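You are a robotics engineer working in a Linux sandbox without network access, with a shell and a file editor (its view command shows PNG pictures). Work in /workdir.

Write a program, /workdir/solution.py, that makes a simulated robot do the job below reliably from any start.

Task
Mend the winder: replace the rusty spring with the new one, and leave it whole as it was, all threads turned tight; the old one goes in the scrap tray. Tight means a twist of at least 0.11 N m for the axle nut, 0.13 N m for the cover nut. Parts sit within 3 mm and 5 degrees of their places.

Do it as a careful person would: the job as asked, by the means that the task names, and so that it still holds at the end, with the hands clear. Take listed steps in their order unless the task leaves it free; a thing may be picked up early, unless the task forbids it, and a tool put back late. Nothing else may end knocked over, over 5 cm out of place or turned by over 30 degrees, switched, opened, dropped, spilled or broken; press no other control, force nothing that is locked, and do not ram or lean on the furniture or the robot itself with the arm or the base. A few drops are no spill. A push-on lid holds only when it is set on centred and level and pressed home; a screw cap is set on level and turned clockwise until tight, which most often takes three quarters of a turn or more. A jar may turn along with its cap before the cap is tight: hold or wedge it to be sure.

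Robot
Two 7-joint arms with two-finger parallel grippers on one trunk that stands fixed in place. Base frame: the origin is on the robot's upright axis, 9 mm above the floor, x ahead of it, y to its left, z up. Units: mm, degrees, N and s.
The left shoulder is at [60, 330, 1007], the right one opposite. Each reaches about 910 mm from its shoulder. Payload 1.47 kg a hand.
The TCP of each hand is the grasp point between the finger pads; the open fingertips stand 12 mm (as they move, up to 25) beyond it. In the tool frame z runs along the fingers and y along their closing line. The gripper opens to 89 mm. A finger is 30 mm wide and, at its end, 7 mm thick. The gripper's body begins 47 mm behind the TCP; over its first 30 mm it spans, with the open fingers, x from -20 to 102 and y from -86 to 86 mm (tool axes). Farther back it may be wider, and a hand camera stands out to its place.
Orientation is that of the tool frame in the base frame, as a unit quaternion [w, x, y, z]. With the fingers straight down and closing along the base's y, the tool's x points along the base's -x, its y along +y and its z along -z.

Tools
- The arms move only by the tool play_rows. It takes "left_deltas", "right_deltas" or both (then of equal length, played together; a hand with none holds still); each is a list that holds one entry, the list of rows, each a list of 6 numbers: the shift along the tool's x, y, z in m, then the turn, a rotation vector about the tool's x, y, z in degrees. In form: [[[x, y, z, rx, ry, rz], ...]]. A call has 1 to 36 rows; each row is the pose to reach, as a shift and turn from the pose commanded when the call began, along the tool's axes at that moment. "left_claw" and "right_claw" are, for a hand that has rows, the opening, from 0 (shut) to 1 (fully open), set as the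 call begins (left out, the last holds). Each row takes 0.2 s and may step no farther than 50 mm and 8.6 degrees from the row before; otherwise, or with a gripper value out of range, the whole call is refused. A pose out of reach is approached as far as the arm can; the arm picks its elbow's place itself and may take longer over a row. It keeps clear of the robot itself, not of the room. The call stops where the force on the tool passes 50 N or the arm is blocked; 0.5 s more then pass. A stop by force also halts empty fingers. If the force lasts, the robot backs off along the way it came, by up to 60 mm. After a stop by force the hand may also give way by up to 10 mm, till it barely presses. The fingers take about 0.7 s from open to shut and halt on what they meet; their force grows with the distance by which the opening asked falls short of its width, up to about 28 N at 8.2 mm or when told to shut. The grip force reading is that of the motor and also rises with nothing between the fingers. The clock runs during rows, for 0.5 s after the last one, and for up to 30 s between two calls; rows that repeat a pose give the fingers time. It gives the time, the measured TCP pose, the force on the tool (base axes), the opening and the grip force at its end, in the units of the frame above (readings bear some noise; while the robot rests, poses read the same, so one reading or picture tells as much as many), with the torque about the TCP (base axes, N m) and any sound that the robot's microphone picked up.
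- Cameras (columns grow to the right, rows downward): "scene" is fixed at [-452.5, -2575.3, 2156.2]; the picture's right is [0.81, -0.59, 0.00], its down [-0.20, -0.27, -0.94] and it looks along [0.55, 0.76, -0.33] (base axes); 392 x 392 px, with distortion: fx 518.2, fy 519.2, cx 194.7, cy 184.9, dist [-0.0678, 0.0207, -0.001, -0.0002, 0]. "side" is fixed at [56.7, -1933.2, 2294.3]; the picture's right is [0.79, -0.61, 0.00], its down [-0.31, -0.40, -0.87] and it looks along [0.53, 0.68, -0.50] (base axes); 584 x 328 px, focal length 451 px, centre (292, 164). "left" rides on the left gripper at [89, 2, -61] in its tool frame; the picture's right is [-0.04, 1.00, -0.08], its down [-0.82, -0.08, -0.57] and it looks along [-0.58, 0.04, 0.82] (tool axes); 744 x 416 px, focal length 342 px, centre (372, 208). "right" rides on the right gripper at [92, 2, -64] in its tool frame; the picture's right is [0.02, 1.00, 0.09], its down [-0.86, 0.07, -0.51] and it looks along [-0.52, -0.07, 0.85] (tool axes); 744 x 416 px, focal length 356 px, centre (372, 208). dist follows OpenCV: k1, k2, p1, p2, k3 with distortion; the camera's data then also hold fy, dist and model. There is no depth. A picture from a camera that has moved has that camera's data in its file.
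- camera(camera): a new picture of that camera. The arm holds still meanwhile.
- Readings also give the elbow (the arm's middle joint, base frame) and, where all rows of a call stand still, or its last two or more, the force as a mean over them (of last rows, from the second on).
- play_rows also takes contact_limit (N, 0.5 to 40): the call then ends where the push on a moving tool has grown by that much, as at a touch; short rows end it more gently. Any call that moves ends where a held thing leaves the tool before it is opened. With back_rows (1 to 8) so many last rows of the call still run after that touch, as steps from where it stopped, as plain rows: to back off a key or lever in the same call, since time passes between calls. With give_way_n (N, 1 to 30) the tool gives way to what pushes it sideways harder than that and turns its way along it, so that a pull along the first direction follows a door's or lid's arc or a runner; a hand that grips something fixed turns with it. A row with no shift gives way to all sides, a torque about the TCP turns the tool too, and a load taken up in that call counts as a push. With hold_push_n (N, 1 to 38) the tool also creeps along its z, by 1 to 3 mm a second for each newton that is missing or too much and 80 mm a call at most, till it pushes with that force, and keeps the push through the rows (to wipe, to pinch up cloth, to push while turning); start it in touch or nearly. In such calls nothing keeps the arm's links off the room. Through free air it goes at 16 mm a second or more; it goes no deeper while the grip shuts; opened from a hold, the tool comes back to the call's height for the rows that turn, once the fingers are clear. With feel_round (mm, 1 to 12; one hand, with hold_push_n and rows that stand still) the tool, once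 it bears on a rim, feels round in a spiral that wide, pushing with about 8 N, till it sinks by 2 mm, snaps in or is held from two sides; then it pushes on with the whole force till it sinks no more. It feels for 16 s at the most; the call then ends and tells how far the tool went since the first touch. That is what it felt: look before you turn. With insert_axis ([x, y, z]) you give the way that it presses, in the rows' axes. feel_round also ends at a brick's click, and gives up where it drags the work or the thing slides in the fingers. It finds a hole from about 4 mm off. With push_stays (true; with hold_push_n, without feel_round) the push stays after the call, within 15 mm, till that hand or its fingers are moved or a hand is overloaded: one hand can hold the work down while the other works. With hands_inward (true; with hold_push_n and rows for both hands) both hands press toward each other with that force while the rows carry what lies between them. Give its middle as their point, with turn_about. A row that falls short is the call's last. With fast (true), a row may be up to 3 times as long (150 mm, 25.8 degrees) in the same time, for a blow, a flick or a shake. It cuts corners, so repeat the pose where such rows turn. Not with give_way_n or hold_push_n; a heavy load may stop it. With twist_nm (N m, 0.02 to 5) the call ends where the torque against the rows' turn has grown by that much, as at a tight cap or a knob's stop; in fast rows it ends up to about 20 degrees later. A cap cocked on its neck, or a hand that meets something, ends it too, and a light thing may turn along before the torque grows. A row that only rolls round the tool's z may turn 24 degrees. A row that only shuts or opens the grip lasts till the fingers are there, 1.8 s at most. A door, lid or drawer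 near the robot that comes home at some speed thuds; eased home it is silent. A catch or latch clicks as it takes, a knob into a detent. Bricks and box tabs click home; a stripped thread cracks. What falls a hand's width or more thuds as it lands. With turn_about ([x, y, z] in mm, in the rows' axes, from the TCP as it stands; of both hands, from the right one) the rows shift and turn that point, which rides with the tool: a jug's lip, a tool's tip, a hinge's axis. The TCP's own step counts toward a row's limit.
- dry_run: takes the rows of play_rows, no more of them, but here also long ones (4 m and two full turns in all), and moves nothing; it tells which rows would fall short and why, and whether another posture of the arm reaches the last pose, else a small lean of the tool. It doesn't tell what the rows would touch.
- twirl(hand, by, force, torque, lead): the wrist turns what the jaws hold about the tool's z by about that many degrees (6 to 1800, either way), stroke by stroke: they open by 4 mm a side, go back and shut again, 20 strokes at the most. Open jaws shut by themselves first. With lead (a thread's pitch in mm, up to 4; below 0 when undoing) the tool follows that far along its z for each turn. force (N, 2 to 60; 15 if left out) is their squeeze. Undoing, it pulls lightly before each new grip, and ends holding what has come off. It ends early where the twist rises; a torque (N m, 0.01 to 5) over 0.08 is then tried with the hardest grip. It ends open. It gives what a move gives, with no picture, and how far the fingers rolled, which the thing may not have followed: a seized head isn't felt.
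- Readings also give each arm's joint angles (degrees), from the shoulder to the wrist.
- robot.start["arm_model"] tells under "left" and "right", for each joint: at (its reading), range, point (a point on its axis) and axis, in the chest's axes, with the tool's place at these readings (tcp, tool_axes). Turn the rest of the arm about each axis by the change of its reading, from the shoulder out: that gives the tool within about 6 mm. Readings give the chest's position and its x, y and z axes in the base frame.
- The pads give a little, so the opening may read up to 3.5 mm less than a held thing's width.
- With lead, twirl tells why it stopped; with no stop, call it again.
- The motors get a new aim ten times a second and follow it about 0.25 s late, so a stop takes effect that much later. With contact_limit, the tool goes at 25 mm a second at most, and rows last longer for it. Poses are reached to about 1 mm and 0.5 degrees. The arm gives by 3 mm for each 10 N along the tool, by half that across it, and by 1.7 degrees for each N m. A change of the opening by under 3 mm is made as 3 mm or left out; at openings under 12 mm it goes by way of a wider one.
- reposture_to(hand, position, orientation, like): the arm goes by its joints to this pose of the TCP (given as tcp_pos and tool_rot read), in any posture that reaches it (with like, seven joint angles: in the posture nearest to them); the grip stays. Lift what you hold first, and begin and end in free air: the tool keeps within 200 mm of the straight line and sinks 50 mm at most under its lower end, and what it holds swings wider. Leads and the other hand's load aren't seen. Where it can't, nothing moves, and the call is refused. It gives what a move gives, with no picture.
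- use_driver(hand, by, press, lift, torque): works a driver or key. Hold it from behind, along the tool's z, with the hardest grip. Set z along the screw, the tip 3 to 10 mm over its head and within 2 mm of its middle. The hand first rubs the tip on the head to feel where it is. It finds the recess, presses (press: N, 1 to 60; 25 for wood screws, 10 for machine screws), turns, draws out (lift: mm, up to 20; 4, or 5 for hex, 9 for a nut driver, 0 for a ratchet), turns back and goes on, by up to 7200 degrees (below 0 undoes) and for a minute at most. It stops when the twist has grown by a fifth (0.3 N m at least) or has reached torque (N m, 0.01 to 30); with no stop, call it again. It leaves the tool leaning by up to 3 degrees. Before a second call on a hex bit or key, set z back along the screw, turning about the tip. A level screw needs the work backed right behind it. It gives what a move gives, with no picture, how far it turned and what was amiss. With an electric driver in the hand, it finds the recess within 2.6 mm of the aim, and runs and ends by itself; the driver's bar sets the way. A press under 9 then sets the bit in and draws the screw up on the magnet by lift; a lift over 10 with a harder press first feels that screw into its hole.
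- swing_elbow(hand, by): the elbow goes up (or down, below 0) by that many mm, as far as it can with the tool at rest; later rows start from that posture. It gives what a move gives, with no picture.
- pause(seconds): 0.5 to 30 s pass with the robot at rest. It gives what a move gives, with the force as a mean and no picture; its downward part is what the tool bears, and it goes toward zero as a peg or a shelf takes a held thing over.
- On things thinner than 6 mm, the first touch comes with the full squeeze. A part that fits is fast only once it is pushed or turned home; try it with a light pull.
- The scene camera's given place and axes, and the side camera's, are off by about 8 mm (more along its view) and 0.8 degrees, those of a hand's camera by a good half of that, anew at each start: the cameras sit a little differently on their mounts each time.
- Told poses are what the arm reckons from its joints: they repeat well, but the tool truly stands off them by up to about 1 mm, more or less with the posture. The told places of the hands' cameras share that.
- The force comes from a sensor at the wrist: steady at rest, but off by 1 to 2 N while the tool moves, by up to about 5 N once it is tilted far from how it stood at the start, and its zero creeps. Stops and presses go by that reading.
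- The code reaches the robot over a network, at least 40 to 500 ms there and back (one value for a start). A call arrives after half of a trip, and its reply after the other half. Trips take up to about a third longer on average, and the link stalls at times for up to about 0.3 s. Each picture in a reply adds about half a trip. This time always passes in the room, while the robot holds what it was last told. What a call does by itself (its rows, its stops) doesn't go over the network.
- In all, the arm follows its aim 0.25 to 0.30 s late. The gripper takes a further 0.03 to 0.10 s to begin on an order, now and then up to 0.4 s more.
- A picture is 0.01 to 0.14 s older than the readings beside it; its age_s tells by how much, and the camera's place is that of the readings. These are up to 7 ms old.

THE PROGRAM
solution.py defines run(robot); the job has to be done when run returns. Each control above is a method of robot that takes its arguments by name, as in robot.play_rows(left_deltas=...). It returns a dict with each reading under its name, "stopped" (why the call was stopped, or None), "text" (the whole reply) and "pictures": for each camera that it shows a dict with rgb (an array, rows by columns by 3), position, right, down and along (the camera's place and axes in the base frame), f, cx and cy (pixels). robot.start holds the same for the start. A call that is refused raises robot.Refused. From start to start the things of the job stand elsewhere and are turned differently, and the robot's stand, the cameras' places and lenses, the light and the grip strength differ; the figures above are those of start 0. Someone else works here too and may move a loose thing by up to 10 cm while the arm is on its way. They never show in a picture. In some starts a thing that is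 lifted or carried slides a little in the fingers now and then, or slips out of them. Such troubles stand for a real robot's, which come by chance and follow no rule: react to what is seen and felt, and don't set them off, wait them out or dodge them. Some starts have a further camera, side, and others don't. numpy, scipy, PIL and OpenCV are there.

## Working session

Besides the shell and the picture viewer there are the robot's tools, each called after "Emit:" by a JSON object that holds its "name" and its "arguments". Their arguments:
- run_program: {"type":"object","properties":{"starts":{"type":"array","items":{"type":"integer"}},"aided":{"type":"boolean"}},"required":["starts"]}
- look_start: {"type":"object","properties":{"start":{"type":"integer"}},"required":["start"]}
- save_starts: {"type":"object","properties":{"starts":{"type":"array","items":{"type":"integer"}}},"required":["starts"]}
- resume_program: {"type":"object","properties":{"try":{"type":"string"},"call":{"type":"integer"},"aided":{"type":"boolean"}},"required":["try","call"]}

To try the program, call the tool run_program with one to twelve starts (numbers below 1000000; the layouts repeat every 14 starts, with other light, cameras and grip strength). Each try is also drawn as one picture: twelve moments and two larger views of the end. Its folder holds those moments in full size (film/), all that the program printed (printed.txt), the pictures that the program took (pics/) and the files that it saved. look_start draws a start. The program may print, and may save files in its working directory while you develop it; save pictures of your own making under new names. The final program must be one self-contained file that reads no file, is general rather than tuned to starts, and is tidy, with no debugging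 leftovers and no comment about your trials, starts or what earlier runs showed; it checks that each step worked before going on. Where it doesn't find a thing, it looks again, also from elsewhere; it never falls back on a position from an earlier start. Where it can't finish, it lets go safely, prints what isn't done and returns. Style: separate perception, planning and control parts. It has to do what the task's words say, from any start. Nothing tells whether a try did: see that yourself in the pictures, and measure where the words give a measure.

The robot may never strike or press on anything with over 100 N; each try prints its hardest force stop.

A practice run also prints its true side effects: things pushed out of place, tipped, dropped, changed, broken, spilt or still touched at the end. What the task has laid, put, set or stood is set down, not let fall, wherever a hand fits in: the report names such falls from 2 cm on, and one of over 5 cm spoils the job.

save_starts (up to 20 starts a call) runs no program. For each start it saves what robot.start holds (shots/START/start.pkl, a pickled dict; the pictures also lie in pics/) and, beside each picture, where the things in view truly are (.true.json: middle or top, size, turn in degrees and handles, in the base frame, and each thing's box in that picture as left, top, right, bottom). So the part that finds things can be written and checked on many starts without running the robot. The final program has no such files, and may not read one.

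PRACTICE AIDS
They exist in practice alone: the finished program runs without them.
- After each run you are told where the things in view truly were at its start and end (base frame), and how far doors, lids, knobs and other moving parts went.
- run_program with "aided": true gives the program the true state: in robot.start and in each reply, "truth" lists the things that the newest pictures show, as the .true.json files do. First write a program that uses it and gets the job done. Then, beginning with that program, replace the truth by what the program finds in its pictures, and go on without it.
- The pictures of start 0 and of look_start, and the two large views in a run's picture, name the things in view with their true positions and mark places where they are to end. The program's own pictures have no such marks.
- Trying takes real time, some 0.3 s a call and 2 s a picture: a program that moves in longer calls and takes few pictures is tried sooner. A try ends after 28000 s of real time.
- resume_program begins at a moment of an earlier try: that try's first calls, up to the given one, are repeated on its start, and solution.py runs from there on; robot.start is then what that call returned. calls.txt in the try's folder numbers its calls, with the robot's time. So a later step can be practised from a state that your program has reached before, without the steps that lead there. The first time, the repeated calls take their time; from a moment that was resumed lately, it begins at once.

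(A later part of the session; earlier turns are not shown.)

View /tmp/m.png

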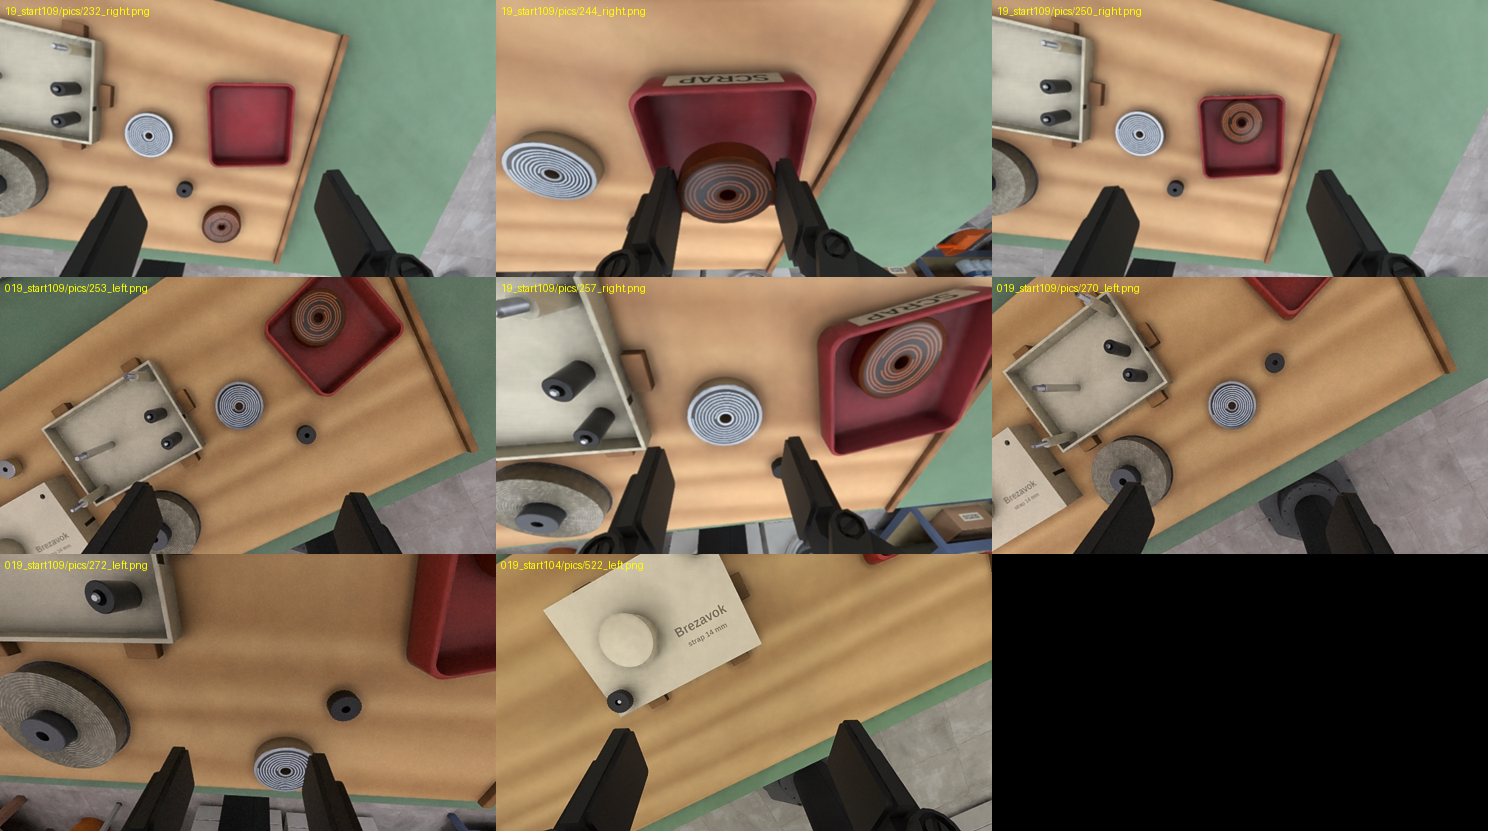

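```bash
cd /workdir && cat runs/019_start109/pics/244_right.json; echo; cat runs/019_start109/pics/236_right.json; echo; sed -n 196,216p runs/019_start109/calls.txt | tr '\n' ';'; ls runs/019_start104/pics/*.png | tail -8; cat src/f_arm.py src/e_plan.py
```

```text
{"position": [818.6, -109.5, 878.5], "right": [0.2291, -0.9697, 0.0843], "down": [-0.804, -0.1397, 0.578], "along": [-0.5487, -0.2002, -0.8117], "f": 313.9, "cx": 372.0, "cy": 208.0, "age_s": 0.043}
{"position": [680.5, -126.0, 885.9], "right": [0.0238, -0.9959, 0.0866], "down": [-0.8095, 0.0316, 0.5863], "along": [-0.5867, -0.0841, -0.8054], "f": 313.9, "cx": 372.0, "cy": 208.0, "age_s": 0.026}
196 410.5 s camera;197 412.6 s play_rows;198 412.8 s camera;199 414.2 s play_rows;200 416.1 s play_rows;201 417.4 s play_rows;202 419.0 s play_rows;203 420.1 s play_rows;204 422.6 s play_rows;205 422.8 s camera;206 423.8 s play_rows;207 427.5 s play_rows;208 429.0 s play_rows;209 430.6 s play_rows;210 432.3 s play_rows;211 432.5 s camera;212 435.1 s play_rows;213 438.4 s play_rows;214 438.6 s camera;215 442.1 s play_rows;216 445.8 s play_rows;runs/019_start104/pics/369_left.png
runs/019_start104/pics/371_left.png
runs/019_start104/pics/378_left.png
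runs/019_start104/pics/457_left.png
runs/019_start104/pics/459_left.png
runs/019_start104/pics/461_left.png
runs/019_start104/pics/468_left.png
runs/019_start104/pics/522_left.png
# ======================================================================================
# Control
# ======================================================================================

OPEN = 89.0
TORQUE_MARGINS = (0.08, 0.07, 0.06, 0.05, 0.04, 0.03, 0.02)  # sought beyond tight; less each time the pads slip
WORK_POSTURE = (0.0, 15.0, 0.0, 95.0, 0.0, 68.0, 0.0)


class Mishap(Exception):
    """A step didn't work, and may be tried again."""


class Failure(Exception):
    """The job can't go on."""


class Arm:
    """One arm with its gripper and camera."""

    def __init__(self, robot, hand):
        self.robot, self.hand = robot, hand
        start = robot.start
        self.reach = Reach(np.add(start["chest position"], start["arm_model"][hand]["point"][1]))
        self.read(start)
        self.aim = self.pose
        self.lens = self.pose.inverse() @ camera_pose(start["pictures"][hand])
        self.mount = mount_from_fingers(View(start["pictures"][hand], self.pose, self.gap, np.zeros(6)))
        self.part = None  # the part in the hand,
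        self.hold = None  # and its pose in the tool frame

    def read(self, reply):
        w, x, y, z = reply[f"{self.hand}_tool_rot"]
        self.pose = Pose(reply[f"{self.hand}_tcp_pos"], Rotation.from_quat([x, y, z, w]).as_matrix())
        self.gap = reply[f"{self.hand}_finger_gap"]
        self.force = np.array(reply.get(f"{self.hand}_mean force", reply[f"{self.hand}_wrist_force"]), float)
        self.torque = np.array(reply[f"{self.hand}_torque"], float)

    def look(self):
        picture = self.robot.camera(camera=self.hand)["pictures"][self.hand]
        mount = np.zeros(6) if self.mount is None else self.mount
        return View(picture, camera_pose(picture) @ self.lens.inverse(), self.gap, mount)

    def unfold(self):
        """Goes to rest in the posture that puts the camera on the far side of the hand."""
        goal = self.reach.rest()
        x, y, z, w = Rotation.from_matrix(goal.R).as_quat().tolist()
        self.read(self.robot.reposture_to(hand=self.hand, position=goal.p.tolist(), orientation=[w, x, y, z],
                                          like=list(WORK_POSTURE)))
        self.aim = self.pose

    def play(self, path, gap=None, **options):
        """Plays a list of poses; tells whether the call was stopped."""
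        steps = [self.aim.inverse() @ pose for pose in path]
        options[f"{self.hand}_deltas"] = [[np.r_[step.p / 1000, rotation_vector(step.R)].tolist() for step in steps]]
        if gap is not None:
            options[f"{self.hand}_claw"] = min(1.0, gap / OPEN)
        reply = self.robot.play_rows(**options)
        self.read(reply)
        self.aim = self.pose if reply["stopped"] or "hold_push_n" in options else path[-1]
        return bool(reply["stopped"])

    def move(self, *goals, gap=None):
        """Goes through free air from goal to goal, easing into and out of each leg."""
        path, start = [], self.aim
        for goal in goals:
            turn = goal.yaw - start.yaw  # the long way round if need be, as the wrist has its stop behind
            change = start.toward(goal.swung(-turn, goal.p))
            length, angle = np.linalg.norm(change[:3]), math.hypot(turn, np.linalg.norm(change[3:]))
            count = math.ceil(max(1, length / 30, math.sqrt(length / 4), angle / 10))
            for share in (1 - np.cos(np.linspace(0, math.pi, count + 1)[1:])) / 2:
                pose = start.nudged(change * share)
                path.append(pose.swung(turn * share, pose.p))
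            start = goal
        for first in range(0, len(path), 36):
            if self.play(path[first:first + 36], gap, fast=True):
                self.check_load()
                raise Mishap("a move was stopped")
        error = self.aim.toward(self.pose)
        if np.linalg.norm(error) > 6:
            self.aim = self.pose
            raise Mishap("a move fell short")
        self.aim = self.aim.nudged(0.35 * error)  # takes out a lasting offset, but not the scatter

    def travel(self, goal, clear, gap=None):
        """Goes up, across with the TCP at least at the height clear, and down to the goal."""
        corners = [pose.at_height(clear) for pose in (self.aim, goal) if pose.p[2] < clear - 1]
        self.move(*corners, goal, gap=gap)

    def grip(self, gap):
        self.play([self.aim] * 3, gap)

    def slide(self, point, limit=3.0, gentle=0.0):
        """Goes straight to a point, the last gentle mm slowly; tells whether it met something."""
        way = point - self.aim.p
        path, length = [], np.linalg.norm(way)
        left = length
        while left > 0.01:
            left -= min(left, 1.2) if left < gentle + 1.2 else min(5.0, left - gentle)
            path.append(self.aim.shifted(way * (1 - left / length)))
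        met = any(self.play(path[first:first + 36], contact_limit=limit) for first in range(0, len(path), 36))
        self.check_load()
        return met

    def press(self, feel=0):
        """Presses the held part down lightly, and feels round so many mm for its hole."""
        spiral = {"feel_round": feel} if feel else {}
        self.play([self.aim] * 5, hold_push_n=5 if feel else 7, insert_axis=(-UP @ self.aim.R).tolist(), **spiral)
        self.check_load()

    def swing(self, axis, angle, rise=0.0, gap=None, pace=25.0, **options):
        """Turns about the vertical through a point, after setting the fingers if a gap is given."""
        count = max(1, math.ceil(abs(angle) / pace))
        shares = np.arange(0 if gap is not None else 1, count + 1) / count
        path = [self.aim.swung(angle * share, axis).raised(rise * share) for share in shares]
        return self.play(path, gap, fast=pace > 8.5, **options)

    def relieve(self, free_force, tolerance=1.2):
        """Gives way sideways till the gripped thing no longer pushes on the hand."""
        for _ in range(4):
            push = (self.force - free_force) * (1, 1, 0)
            if np.linalg.norm(push) < tolerance:
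                break
            self.play([self.aim.shifted(np.clip(0.18 * push, -1.5, 1.5))] * 3)

    def twist(self, axis):
        """The torque on the tool about the vertical through a point."""
        return self.torque[2] + np.cross(self.pose.p - axis, self.force)[2] / 1000

    def holds(self, kind):
        return abs(self.gap - kind.width) < 3.5

    def check_load(self):
        if self.part is not None and not self.holds(self.part.kind):
            part, self.part = self.part, None
            part.pose = self.pose @ self.hold
            raise Mishap(f"the {part.kind.name} slipped out")


# ======================================================================================
# Planning
# ======================================================================================

TILTS = (0, 15, 20, 25, 30, 35, 40, 45)
FINGER_ROOM = 4.5  # between an open finger and the part
STROKE_ROOM = 7.5  # how far the fingers open to go back round a nut
HAND_BODY = ((-22, 115), (-86, 86), (-120, -47))


def tool_axes(yaw, tilt):
    """Fingers down with the camera toward yaw, their tips leaning that way by tilt."""
    return rotation(UP * yaw) @ rotation((0, -tilt, 0)) @ np.diag([1.0, -1.0, -1.0])


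def grasp(kind, foot, yaw, tilt):
    """The tool's pose for gripping an upright part; a tilted finger holds it by its low corner."""
    sin, cos = math.sin(math.radians(tilt)), math.cos(math.radians(tilt))
    behind = min(15 * cos, 3 * cos / max(sin, 1e-6))
    corner = Pose.level(foot, yaw) @ (-behind, 0, kind.tips - sin)
    axes = tool_axes(yaw, tilt)
    return Pose(corner - axes @ (-15, 0, fingertip(kind.width)), axes)


def grasp_askew(kind, pose, yaw, tilt):
    """The same grip on a part that may lean."""
    return Pose(pose.p, tipping(pose.axis)) @ grasp(kind, (0, 0, 0), yaw, tilt)


class Reach:
    """Where an arm can put its tool."""
    ARM, HAND, WRIST_OFFSET = 640.0, 246.8, 76.0

    def __init__(self, shoulder):
        self.shoulder = shoulder

    def bearing(self, point):
        return heading(point - self.shoulder)

    def spare(self, tool):
        """How much of the arm's length is left at this pose; below 0 it is out of reach."""
        x, y, z = (tool @ (0, 0, -self.HAND) - self.shoulder) @ tool.R
        return self.ARM - math.hypot(z, math.hypot(x, y) - self.WRIST_OFFSET)

    def has(self, tool, lift=0.0):
        return self.spare(tool) > 0 and self.spare(tool.raised(lift)) > 0

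    def least_tilt(self, kind, foot, yaw, lift=60.0):
        """The least tilt at which a part can be gripped there and lifted, or None."""
        return next((tilt for tilt in TILTS if self.has(grasp(kind, foot, yaw, tilt), lift)), None)

    def covers(self, kind, feet, tilt):
        """Which of these points of one level are in easy reach for a part held with that tilt."""
        ahead = [(self.shoulder[0] + distance, self.shoulder[1], feet[..., 2].max()) for distance in range(400, 950, 5)]
        farthest = max(foot for foot in ahead if self.has(grasp(kind, foot, 0, tilt), 60))
        return apart(feet, self.shoulder) < apart(farthest, self.shoulder) - 10

    def station(self, distance, yaw, tilt):
        """A pose just under the shoulder's height; yaw counts toward the robot's middle."""
        yaw = -math.copysign(1, self.shoulder[1]) * yaw
        return Pose(Pose.level(self.shoulder, yaw) @ (distance, 0, -30), tool_axes(yaw, tilt))

    def rest(self):
        return self.station(560, 0, 0)

    def lookouts(self):
        return [self.station(distance, yaw, 22) for distance in (620, 540, 700) for yaw in (18, 40, -5)]

    def viewpoint(self, lens, target, distance, aside=0.0, least_tilt=20):
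        """A pose from which the camera, mounted at lens, looks down on the target."""
        for tilt in range(least_tilt, 61, 5):
            axes = tool_axes(self.bearing(target) + aside, tilt)
            tool = Pose(target - axes @ (lens @ (0, -0.08 * distance, distance)), axes)
            if self.has(tool):
                return tool
        return None


@dataclass
class Stroke:
    """How a nut is turned: with this tilt, between these two yaws of the tool."""
    tilt: float
    low: float
    high: float

    @property
    def middle(self):
        return (self.low + self.high) / 2

    @property
    def angle(self):
        return self.high - self.low


def plan_stroke(reach, kind, foot):
    """The most upright grip that leaves room for a useful stroke, or None."""
    if reach.has(grasp(kind, foot, 0, 0), 30):
        return Stroke(0, -150, 150)
    bearing = reach.bearing(foot)
    for wanted, tilt in itertools.product((55, 40, 25), TILTS[1:]):
        for half in range(70, wanted - 1, -5):
            if all(reach.has(grasp(kind, foot, bearing + yaw, tilt), 20) for yaw in (-half, 0, half)):
                return Stroke(tilt, bearing - half, bearing + half)
    return None


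def clearance(tool, gap, obstacles, floor):
    """The room round the open hand: to the nearest obstacle point, or below 0 where it dips under the floor."""
    boxes = np.array([*finger_boxes(gap), HAND_BODY])
    lowest = min((tool @ list(itertools.product(*box)))[:, 2].min() for box in boxes)
    if lowest < floor - 0.5:
        return lowest - floor
    local = (tool.inverse() @ obstacles)[:, None]
    return np.maximum(boxes[..., 0] - local, local - boxes[..., 1]).max(2).min()


@dataclass
class Grip:
    cost: float
    yaw: float
    tilt: float


def plan_grip(reach, obstacles, floor, kind, pose, liked_yaw, least_tilt):
    """The best way to grip a loose part: upright, with room for the fingers and near a yaw. Or None."""
    grips = []
    outward = rotation(UP * reach.bearing(pose.p))[:, 0]
    for turn, tilt in itertools.product(range(-180, 180, 10), TILTS):
        yaw = wrapped(liked_yaw + turn)
        tool = grasp_askew(kind, pose, yaw, tilt)
        if (tilt >= least_tilt and abs(tool.yaw) < 150 and tool.axis[2] < -0.6 and tool.axis @ outward > -0.2
                and reach.has(tool, 60)):
            crowding = max(0.0, 6 - clearance(tool, kind.width + 2 * FINGER_ROOM, obstacles, floor))
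            grips.append(Grip((tilt + tool.lean) / 2 + abs(turn) / 10 + crowding ** 2, yaw, tilt))
    return min(grips, key=lambda grip: grip.cost, default=None)


def footprint(kind, yaw):
    """The cells of the board's map that a part and the fingers round it need."""
    steps = np.arange(-42, 43) * BoardMap.CELL
    x, y = np.meshgrid(steps, steps)
    if kind is COVER:
        along, across, _ = np.moveaxis(np.stack([x, y, 0 * x], axis=-1) @ rotation(UP * yaw), -1, 0)
        return ((abs(along - MIDDLE) < 75 + 12) & (abs(across) < 54 + 12)).astype(np.uint8)
    return (np.hypot(x, y) < max(kind.radius + 12, kind.width / 2 + 24)).astype(np.uint8)


def plan_spot(board, reachable, kind, later, yaw, toward):
    """A free spot for a part among the reachable cells and near a point, or None.

    Room is left for the larger ones among the kinds that are to be laid down later.
    """
    free = board.bare.astype(np.uint8)
    larger = sorted((other for other in later if other.radius > kind.radius + 5), key=lambda other: -other.radius)
    for each in larger + [kind]:
        needed = footprint(each, yaw)
        fits = (cv2.erode(free, needed, borderValue=0) > 0) & reachable
        if not fits.any():
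            continue
        distances = apart(board.points, toward if each is kind else board.centre)
        cell = np.unravel_index(np.where(fits, distances, np.inf).argmin(), fits.shape)
        if each is kind:
            return board.points[cell].copy()
        taken = np.zeros_like(free)
        taken[cell] = 1
        free[cv2.dilate(taken, needed[::-1, ::-1]) > 0] = 0
    return None


def carrying(tool, held, foot, yaw=None):
    """The tool's pose, at this yaw, that stands the held part upright on foot.

    held is the part's pose while the tool is at tool.
    """
    turn = tipping(held.axis).T
    upright = Pose(foot + turn @ (tool.p - held.p), turn @ tool.R)
    return upright if yaw is None else upright.swung(yaw - upright.yaw, foot)
```

```bash
cd /workdir && cat src/c_view.py src/d_find.py
```

```text
# ======================================================================================
# Perception
# ======================================================================================


def camera_pose(picture):
    axes = np.array([picture["right"], picture["down"], picture["along"]], float).T
    return Pose(picture["position"], Rotation.from_matrix(axes).as_matrix())


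class View:
    """A picture of a hand's camera, with the tool's pose and opening at that moment."""

    def __init__(self, picture, tool, gap, mount):
        self.image = cv2.GaussianBlur(np.sqrt(picture["rgb"].astype(np.float32) * 255), (0, 0), 0.6)
        self.focal = float(picture["f"])
        self.centre = np.array([picture["cx"], picture["cy"]]) - 0.5
        self.told, self.tool, self.gap = camera_pose(picture), tool, gap
        self.camera = self.told @ Pose().nudged(mount)
        self.clear = np.zeros(self.image.shape[:2], np.uint8)
        self.clear[3:-3, 3:-3] = 1

    def remounted(self, mount):
        """This view, had the camera sat off its told place by so much."""
        other = copy.copy(self)
        other.camera = self.told @ Pose().nudged(mount)
        return other

    def without(self, *solids):
        """This view with convex solids, each given by its corners, masked out."""
        other = copy.copy(self)
        other.clear = self.clear.copy()
        for corners in solids:
            pixels = np.clip(self.project(corners), -5000, 5000).astype(np.int32)
            cv2.fillConvexPoly(other.clear, cv2.convexHull(pixels), 0)
        return other

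    def without_fingers(self, margin=0.8):
        return self.without(*[self.tool @ list(itertools.product(*box)) for box in finger_boxes(self.gap, margin)])

    def project(self, points):
        local = (points - self.camera.p) @ self.camera.R
        return local[..., :2] / np.maximum(local[..., 2:], 1.0) * self.focal + self.centre

    def on_level(self, pixel, z):
        """Where the ray of a pixel meets the height z."""
        ray = self.camera.R @ [*((pixel - self.centre) / self.focal), 1.0]
        return self.camera.p + ray * (z - self.camera.p[2]) / ray[2]

    def shows(self, pixels):
        height, width = self.clear.shape
        index = np.clip(np.round(pixels), 0, [width - 1, height - 1]).astype(int)
        return self.clear[index[..., 1], index[..., 0]] > 0

    def colours(self, pixels):
        """The picture at a grid of pixels."""
        return cv2.remap(self.image, pixels.astype(np.float32), None, cv2.INTER_LINEAR,
                         borderMode=cv2.BORDER_REPLICATE)


class EdgeMatch:
    """The edges of a picture that lie within reach (pixels) of a placed outline."""

    def __init__(self, view, outline, pose, reach):
        points, outward = pose @ outline[:, :3], outline[:, 6:9] @ pose.R.T
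        sight = view.camera.p - points
        facing = (outline[:, 10] == 0) | ((sight * outward).sum(1) > 0.2 * np.linalg.norm(sight, axis=1))
        pixels = view.project(points)
        along = view.project(points + 0.2 * outline[:, 3:6] @ pose.R.T) - pixels
        along /= np.linalg.norm(along, axis=1, keepdims=True) + 1e-9
        across = along[:, ::-1] * [1, -1]
        across *= np.sign(((view.project(points + 0.2 * outward) - pixels) * across).sum(1))[:, None]

        steps = np.arange(-reach - 1, reach + 1.25, 0.5)
        scan = pixels[:, None] + steps[None, :, None] * across[:, None]
        profile = sum(view.colours(scan + k * along[:, None]) for k in (-1, 0, 1)) / 3
        drop = profile[:, :-2] - profile[:, 2:]
        strength = np.linalg.norm(drop, axis=2)
        before, middle, after = strength[:, :-2], strength[:, 1:-1], strength[:, 2:]
        steps = steps[2:-2]
        peaks = (middle >= before) & (middle > after) & (middle > 4) & (drop[:, 1:-1, 2] * outline[:, 9:10] >= 0)
        merit = peaks * np.tanh(middle / 25) * np.exp(-0.7 * (steps / reach) ** 2)
        best = np.arange(len(points)), merit.argmax(1)
        bend = np.minimum(before[best] - 2 * middle[best] + after[best], -1e-6)
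        offsets = steps[best[1]] + 0.25 * np.clip((before[best] - after[best]) / bend, -1, 1)

        self.expected = facing
        self.visible = facing & view.shows(pixels)
        self.found = self.visible & peaks[best]
        self.edges, self.across = pixels + offsets[:, None] * across, across

    def misfit(self, view, outline, pose):
        """The distances in pixels from the placed outline to the edges found."""
        return ((view.project(pose @ outline[:, :3]) - self.edges) * self.across).sum(1)[self.found]


def fit_edges(scene, spread, reaches):
    """Finds the x for which the (view, outline, pose) of scene(x) lie on edges.

    spread is how far from zero each figure of x is likely to be. Returns x, the share
    of the visible outline that lies on edges, and the share of it that is visible.
    """
    spread = np.asarray(spread, float)
    free = np.flatnonzero(spread)
    x = np.zeros(len(spread))

    def misfit(at):
        return np.concatenate([match.misfit(*sight) for match, sight in zip(matches, scene(at))])

    for reach in reaches:
        matches = [EdgeMatch(*sight, reach) for sight in scene(x)]
        errors, noise = misfit(x), max(0.4, reach / 5)
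        slopes = np.stack([(misfit(x + 0.01 * unit) - errors) / 0.01 for unit in np.eye(len(x))[free]], axis=1)
        step = np.zeros(len(free))
        for widen in (3, 2, 1, 1):
            weights = 1 / ((widen * noise) ** 2 + (errors + slopes @ step) ** 2)
            step = -np.linalg.solve(slopes.T * weights @ slopes + np.diag(spread[free] ** -2),
                                    slopes.T @ (weights * errors) + x[free] / spread[free] ** 2)
        x[free] += step
    visible = sum(match.visible.sum() for match in matches)
    expected = sum(match.expected.sum() for match in matches)
    return x, (abs(misfit(x)) < 0.9).sum() / max(visible, 1), visible / expected


@dataclass
class Sighting:
    pose: Pose
    support: float  # share of the visible outline that lies on edges
    visible: float  # share of the outline that is visible


def fit_pose(views, outline, guess, spread, reaches=(6, 4, 2.5, 2)):
    """The pose near a guess at which an outline matches the views."""
    x, support, visible = fit_edges(lambda by: [(view, outline, guess.nudged(by)) for view in views],
                                    spread, reaches)
    return Sighting(guess.nudged(x), support, visible)


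def fit_silhouette(view, mask, corners, guess):
    """The level pose near a guess at which a convex solid best covers its patch of a mask."""

    def drawn(points):
        canvas = np.zeros_like(view.clear)
        return cv2.fillConvexPoly(canvas, cv2.convexHull(np.round(8 * points).astype(np.int32)), 1, shift=3)

    def overlap(pose):
        shape = drawn(view.project(pose @ corners)) & view.clear
        return np.count_nonzero(shape & patch) / max(1, np.count_nonzero(shape | patch))

    labels = cv2.connectedComponents(cv2.morphologyEx(mask.astype(np.uint8), cv2.MORPH_OPEN, np.ones((5, 5))))[1]
    areas = np.bincount(labels[drawn(view.project(guess @ corners)) > 0], minlength=2)[1:]
    if areas.max() == 0:
        return Sighting(guess, 0.0, 0.0)
    patch = drawn(np.argwhere(np.isin(labels, 1 + np.flatnonzero(areas > areas.max() / 20)))[:, ::-1]) & view.clear
    pose, best = guess, overlap(guess)
    for step in (8, 8, 4, 4, 2, 2, 1, 1, 0.5):
        for x, y, turn in step * np.vstack([np.eye(3), -np.eye(3)]):
            other = pose @ Pose.level((x, y, 0), turn)
            best, pose = max((best, pose), (overlap(other), other), key=lambda pair: pair[0])
    pixels = view.project(pose @ corners)
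    visible = np.count_nonzero(drawn(pixels) & view.clear) / cv2.contourArea(cv2.convexHull(pixels.astype(np.float32)))
    return Sighting(pose, best, visible)


MOUNT_SPREAD = (3, 3, 5, 0.3, 0.3, 0.3)


def mount_from_fingers(view):
    """How far the camera sits off its told place, by the look of the open fingers."""
    outline = finger_outline(view.gap)
    for start in sorted(itertools.product((0, -5, 5), (0, -5, 5), (0, -8, 8)), key=np.linalg.norm):
        start = np.array([*start, 0, 0, 0], float)
        x, support, visible = fit_edges(lambda by: [(view.remounted(start + by), outline, view.tool)],
                                        MOUNT_SPREAD, (20, 12, 8, 5, 3, 2))
        if support > 0.85 and visible > 0.5:
            return start + x
    return None


def mount_from_cover(views, mount, cover):
    """Refines the camera's place and the cover's together, over views from several sides."""
    masked = [view.without_fingers() for view in views]

    def scene(by):
        fingers = [(view.remounted(mount + by[:6]), finger_outline(view.gap), view.tool) for view in views]
        return fingers + [(view.remounted(mount + by[:6]), COVER_TOP, cover.nudged(by[6:])) for view in masked]

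    x, support, _ = fit_edges(scene, (1, 1, 1, 0.3, 0.3, 0.3, 3, 3, 3, 0, 0, 2), (5, 3, 2, 2))
    return mount + x[:6], Sighting(cover.nudged(x[6:]), support, 1.0)


def tints(colours):
    """Redness, blueness and lightness, as logarithms."""
    red, green, blue = np.moveaxis(2 * np.log(np.maximum(colours, 20)), -1, 0)
    return np.stack([red - green, blue - green, green], axis=-1)


def board_tint(view):
    """The tint of the wooden board in this view: that of its most orange large part."""
    seen = tints(view.image[::4, ::4]).reshape(-1, 3)
    warm = seen[(seen[:, 0] > 0) & (seen[:, 0] < 0.5) & (seen[:, 1] < -0.1) & (seen[:, 2] > 9.6)]
    if len(warm) < 100:
        return np.median(seen, axis=0)
    depth = warm[:, 0] - warm[:, 1]
    return np.median(warm[depth > np.percentile(depth, 90) - 0.2], axis=0)


class TopView:
    """A view redrawn as from straight above, true to scale at the height of its centre.

    Its tints are taken against the board's, which undoes the camera's colour cast.
    """

    def __init__(self, view, centre, span, cell):
        steps = np.arange(-round(span / cell), round(span / cell) + 1) * cell
        x, y = np.meshgrid(steps, steps)
        self.points = np.stack([x, y, 0 * x], axis=-1) + centre
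        self.cell = cell
        pixels = view.project(self.points)
        self.seen = view.shows(pixels)
        self.colours = view.colours(pixels)
        self.tints = tints(self.colours) - board_tint(view)

    def boxes(self, mask, least_area):
        """The middle, length, width and heading of the box round each patch of a mask."""
        mask = cv2.morphologyEx((mask & self.seen).astype(np.uint8), cv2.MORPH_OPEN, np.ones((3, 3), np.uint8))
        for contour in cv2.findContours(mask, cv2.RETR_EXTERNAL, cv2.CHAIN_APPROX_SIMPLE)[0]:
            if cv2.contourArea(contour) * self.cell ** 2 > least_area:
                (x, y), (a, b), angle = cv2.minAreaRect(contour)
                middle = self.points[0, 0] + np.array([x, y, 0]) * self.cell
                yield middle, max(a, b) * self.cell, min(a, b) * self.cell, angle + (0 if a > b else 90)


def best_of(sightings, support, visible):
    good = [one for one in sightings if one.support > support and one.visible > visible]
    return max(good, key=lambda one: one.support).pose if good else None


def spot_cover(view):
    """The pose of the cover, wherever it lies in the view; its size gives its height."""
    depth = 250.0
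    top = TopView(view, view.on_level(view.centre, view.camera.p[2] - depth), 420, 1.5)
    red, blue, light = np.moveaxis(top.tints, -1, 0)
    sightings = []
    for least_light in (0.15, 0.0):
        for middle, length, width, yaw in top.boxes((red > -0.32) & (blue > 0.11) & (light > least_light), 2500):
            if 1.15 < length / width < 1.65:
                middle = view.camera.p + (middle - view.camera.p) * 258 / (length + width)
                for turn in (0, 180):
                    guess = Pose.level(middle, yaw + turn) @ Pose((-MIDDLE, 0, -23))
                    sightings.append(fit_pose([view], COVER_TOP, guess, (8, 8, 15, 0, 0, 4), (14, 9, 6, 4, 2.5, 2)))
    return best_of(sightings, 0.7, 0.7)


def tray_mask(view):
    return (tints(view.image)[..., 0] - board_tint(view)[0] > TRAY_REDNESS) & (view.clear > 0)


def shows_tray(view, pose):
    """Whether the tray, of which little may be seen, stands at this pose."""
    view = view.without_fingers()
    sighting = fit_silhouette(view, tray_mask(view), TRAY, pose)
    return sighting.support > 0.8 and apart(sighting.pose.p, pose.p) < 8


def spot_tray(view, level):
    """The pose of the red tray, which stands on the board, at the height level, or beside it."""
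    view = view.without_fingers()
    red = tray_mask(view)
    top = TopView(view, view.on_level(view.centre, level + 20), 380, 1.5)
    boxes = [box for box in top.boxes(top.tints[..., 0] > TRAY_REDNESS, 2500) if box[1] < 150]
    for z, visible in ((level, 0.3), (level - BOARD_THICKNESS, 0.8)):
        pose = best_of([fit_silhouette(view, red, TRAY, Pose.level((*middle[:2], z), yaw + turn))
                        for middle, _, _, yaw in boxes for turn in (0, -30, 30)], 0.9, visible)
        if pose is not None:
            return pose
    return None


def round_marks(view, kind, near, span, others=(), slack=0.0):
    """Where the round face of a part that stands within span of near seems to be, as (score, point).

    others are the middles of the faces of other parts, which are passed over. slack is
    the share by which the face may look larger, smaller or oval.
    """
    inner, outer, height = kind.face
    cell = 0.6 if span < 80 else 1.0
    top = TopView(view, near + UP * height, span + outer + 2, cell)
    dx, dy = (cv2.Sobel(top.colours, cv2.CV_32F, *order) / (8 * cell) for order in ((1, 0), (0, 1)))
    xx, yy, xy = (dx * dx).sum(2), (dy * dy).sum(2), (dx * dy).sum(2)
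    weight = top.seen / (xx + yy + 30)

    steps = np.arange(-round(1.2 * outer / cell), round(1.2 * outer / cell) + 1) * cell
    x, y = np.meshgrid(steps, steps)
    radius, angle = np.hypot(x, y), np.arctan2(y, x)
    rims = sum(np.exp(-((radius - edge) / (0.7 + slack * edge)) ** 2) / math.sqrt(edge) for edge in (inner, outer))
    rims /= rims.sum()
    roundness = (cv2.filter2D((xx - yy) * weight, -1, rims * np.cos(2 * angle))
                 + cv2.filter2D(2 * xy * weight, -1, rims * np.sin(2 * angle)))
    face = (radius > min(inner + 1, outer / 2)) & (radius < outer - 1)
    share = cv2.filter2D(top.seen.astype(np.float32), -1, face / face.sum())
    tint = cv2.filter2D(top.tints * top.seen[..., None], -1, face / face.sum()) / (share[..., None] + 1e-3)
    roundness *= ((tint > kind.tint[0]) & (tint < kind.tint[1])).all(2) & (apart(top.points, near) <= span)
    for other in others:
        roundness *= apart(top.points, view.on_level(view.project(other), near[2] + height)) > min(outer, 15)

    marks = []
    while len(marks) < 5 and roundness.max() > 0.2 - 2 * slack:
        marks.append((roundness.max(), top.points[np.unravel_index(roundness.argmax(), roundness.shape)]))
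        roundness *= apart(top.points, marks[-1][1]) > 2.5 + 5 * slack * outer
    return marks


def spot(view, kind, near, span, others=()):
    """The pose of a part that stands upright at about the height of near and within span of it, or None."""
    view = view.without_fingers()
    if kind is COVER:
        pose = spot_cover(view)
        return pose if pose is not None and np.linalg.norm(pose.p - near) <= span else None
    spread = (2, 2, 0 if kind.thread else 4, 0, 0, 0)  # a nut is too small for its size to tell its height
    return best_of([fit_pose([view], kind.outline, Pose(point - UP * kind.face[2]), spread, (4, 3, 2, 2))
                    for _, point in round_marks(view, kind, near, span, others)], 0.65, 0.6)


def measure(view, kind, guess):
    """The exact pose of a part whose height is known and whose place is nearly, or None."""
    view = view.without_fingers()
    if kind is COVER or guess.lean > 1:
        tip = 3 if guess.lean > 1 else 0
        spread = (3, 3, 1, tip, tip, 2 if kind is COVER else 0)
        return best_of([fit_pose([view], kind.outline, guess, spread, (9, 6, 4, 2.5, 2))], 0.55, 0.4)
    pose = spot(view, kind, guess.p, 10)
    if pose is None:
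        return None
    face = UP * kind.face[2]
    start = Pose(view.on_level(view.project(pose.p + face), guess.p[2] + face[2]) - face)
    return fit_pose([view], kind.outline, start, (1, 1, 0, 0, 0, 0), (3, 2, 2)).pose


def triangulate(views, points):
    """Where the rays of the views through their points meet, and by how much they miss that place."""
    rays = [point - view.camera.p for view, point in zip(views, points)]
    across = [np.eye(3) - np.outer(ray, ray) / (ray @ ray) for ray in rays]
    meeting = np.linalg.lstsq(sum(across), sum(a @ view.camera.p for a, view in zip(across, views)), rcond=None)[0]
    return meeting, np.linalg.norm(across[0] @ (meeting - views[0].camera.p))


def search(views, kind, near, others=()):
    """The pose of a part that two views show somewhere round near, at any height and maybe askew, or None."""
    views = [view.without_fingers() for view in views]
    marks = [[mark for z in (0, 20, 42) for mark in round_marks(view, kind, near.p + UP * z, 190, others, 0.05)]
             for view in views]
    faces = []
    for pair in sorted(itertools.product(*marks), key=lambda pair: -pair[0][0] - pair[1][0]):
        face, miss = triangulate(views, [point for _, point in pair])
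        if miss < 2 and -10 < face[2] - near.p[2] < 95 and all(np.linalg.norm(face - f) > 5 for f in faces):
            faces.append(face)

    def fits(tilts, turns, tip):
        spread = (3, 3, 6, tip, tip, 10 if kind is COVER else 0)
        reaches = (4, 3, 2, 2) if kind.thread else (12, 8, 6, 4, 2.5, 2)
        guesses = [Pose(face, rotation(tilt) @ rotation(UP * (near.yaw + turn)))
                   for face in faces[:4] for tilt in tilts for turn in turns]
        return [fit_pose(views, about_face, guess, spread, reaches) for guess in guesses]

    about_face = kind.outline - kind.face[2] * np.eye(11)[2]
    turns = (0, -15, 15, -30, 30) if kind is COVER else (0,)
    tilts = [rotation(UP * bearing) @ (tilt, 0, 0) for tilt in (14, 34) for bearing in range(tilt, 360, 60)]
    upright = fits([np.zeros(3)], turns, 0)
    askew = [] if best_of(upright, 0.88, 0.6) else fits(tilts, turns, 12)
    for sighting in askew:
        sighting.support -= 0.05
    pose = best_of(upright + askew, 0.62, 0.6)
    if pose is None and kind is COVER:
        return spot_cover(views[-1])
    return pose and pose @ Pose(-UP * kind.face[2])


def measure_rise(view, kind, seat):
    """How high over its seat a part stands on its pin, or None. The view has to be a slanting one."""
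    view = view.without_fingers()
    pose = best_of([fit_pose([view], kind.outline, seat.raised(z), (0.15, 0.15, 3, 0, 0, 0), (3, 2, 2))
                    for z in (0, 3, 6, 10)], 0.5, 0.5)
    return None if pose is None else pose.p[2] - seat.p[2]


def measure_held(view, kind, expected):
    """The pose of the part between the fingers. It counts as having slid only where the view plainly says so."""
    view = view.without_fingers()
    spread = (1.5, 1.5, 1.5, 2, 2, 2) if kind is COVER else (1, 1, 0.5, 0, 0, 0)

    def fit(slide, tip, turn):
        closing = view.tool.R[:, 1]
        guess = expected.nudged(np.r_[np.cross(UP, closing) * slide, closing * tip + UP * turn])
        return fit_pose([view], kind.outline, guess, spread, (5, 3, 2, 2))

    turns = range(-15, 16, 3) if kind is COVER else (0,)
    return (best_of([fit(0, 0, 0)], 0.75 if kind is COVER else 0.5, 0.3)
            or best_of([fit(*by) for by in itertools.product((0, -3, 3, -6, 6), (0, -8, 8), turns)], 0.6, 0.3)
            or expected)


def measure_winder(view, winder, closed):
    """The winder's pose by its cover or by the rim of its open housing, or None."""
    view = view.without_fingers()
    outline, lift = (COVER_TOP, 16) if closed else (HOUSING_RIM, 0)

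    def fit(x, y):
        return fit_pose([view], outline, winder.shifted((x, y, lift)), (2, 2, 0.3, 0, 0, 1.5))

    pose = (best_of([fit(0, 0)], 0.75, 0.06)
            or best_of([fit(*shift) for shift in itertools.product(range(-16, 17, 4), repeat=2)], 0.62, 0.06))
    return pose and pose.raised(-lift)


class BoardMap:
    """Where the board round the winder was bare when it was last seen."""
    CELL, SPAN = 3.0, 420

    def __init__(self, view, centre):
        self.centre = centre
        self.points = TopView(view, centre, self.SPAN, self.CELL).points
        self.bare = np.zeros(self.points.shape[:2], bool)
        self.update(view)

    def update(self, view):
        top = TopView(view.without_fingers(3), self.centre, self.SPAN, self.CELL)
        red, blue, light = np.moveaxis(top.tints, -1, 0)
        wood = ((abs(red) < 0.1) & (abs(blue) < 0.13) & (light > -0.45)).astype(np.uint8)
        steep = top.seen & (apart(self.points, view.camera.p) < 1.2 * (view.camera.p[2] - self.centre[2]))
        self.bare[steep] = cv2.medianBlur(wood, 3)[steep] > 0

    def mark(self, solid, bare):
        """Notes that the board under a convex solid is bare, or that it is not."""
        cells = np.round((solid - self.points[0, 0])[:, :2] / self.CELL).astype(np.int32)
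        self.bare[cv2.fillConvexPoly(np.zeros(self.bare.shape, np.uint8), cv2.convexHull(cells), 1) > 0] = bare
```

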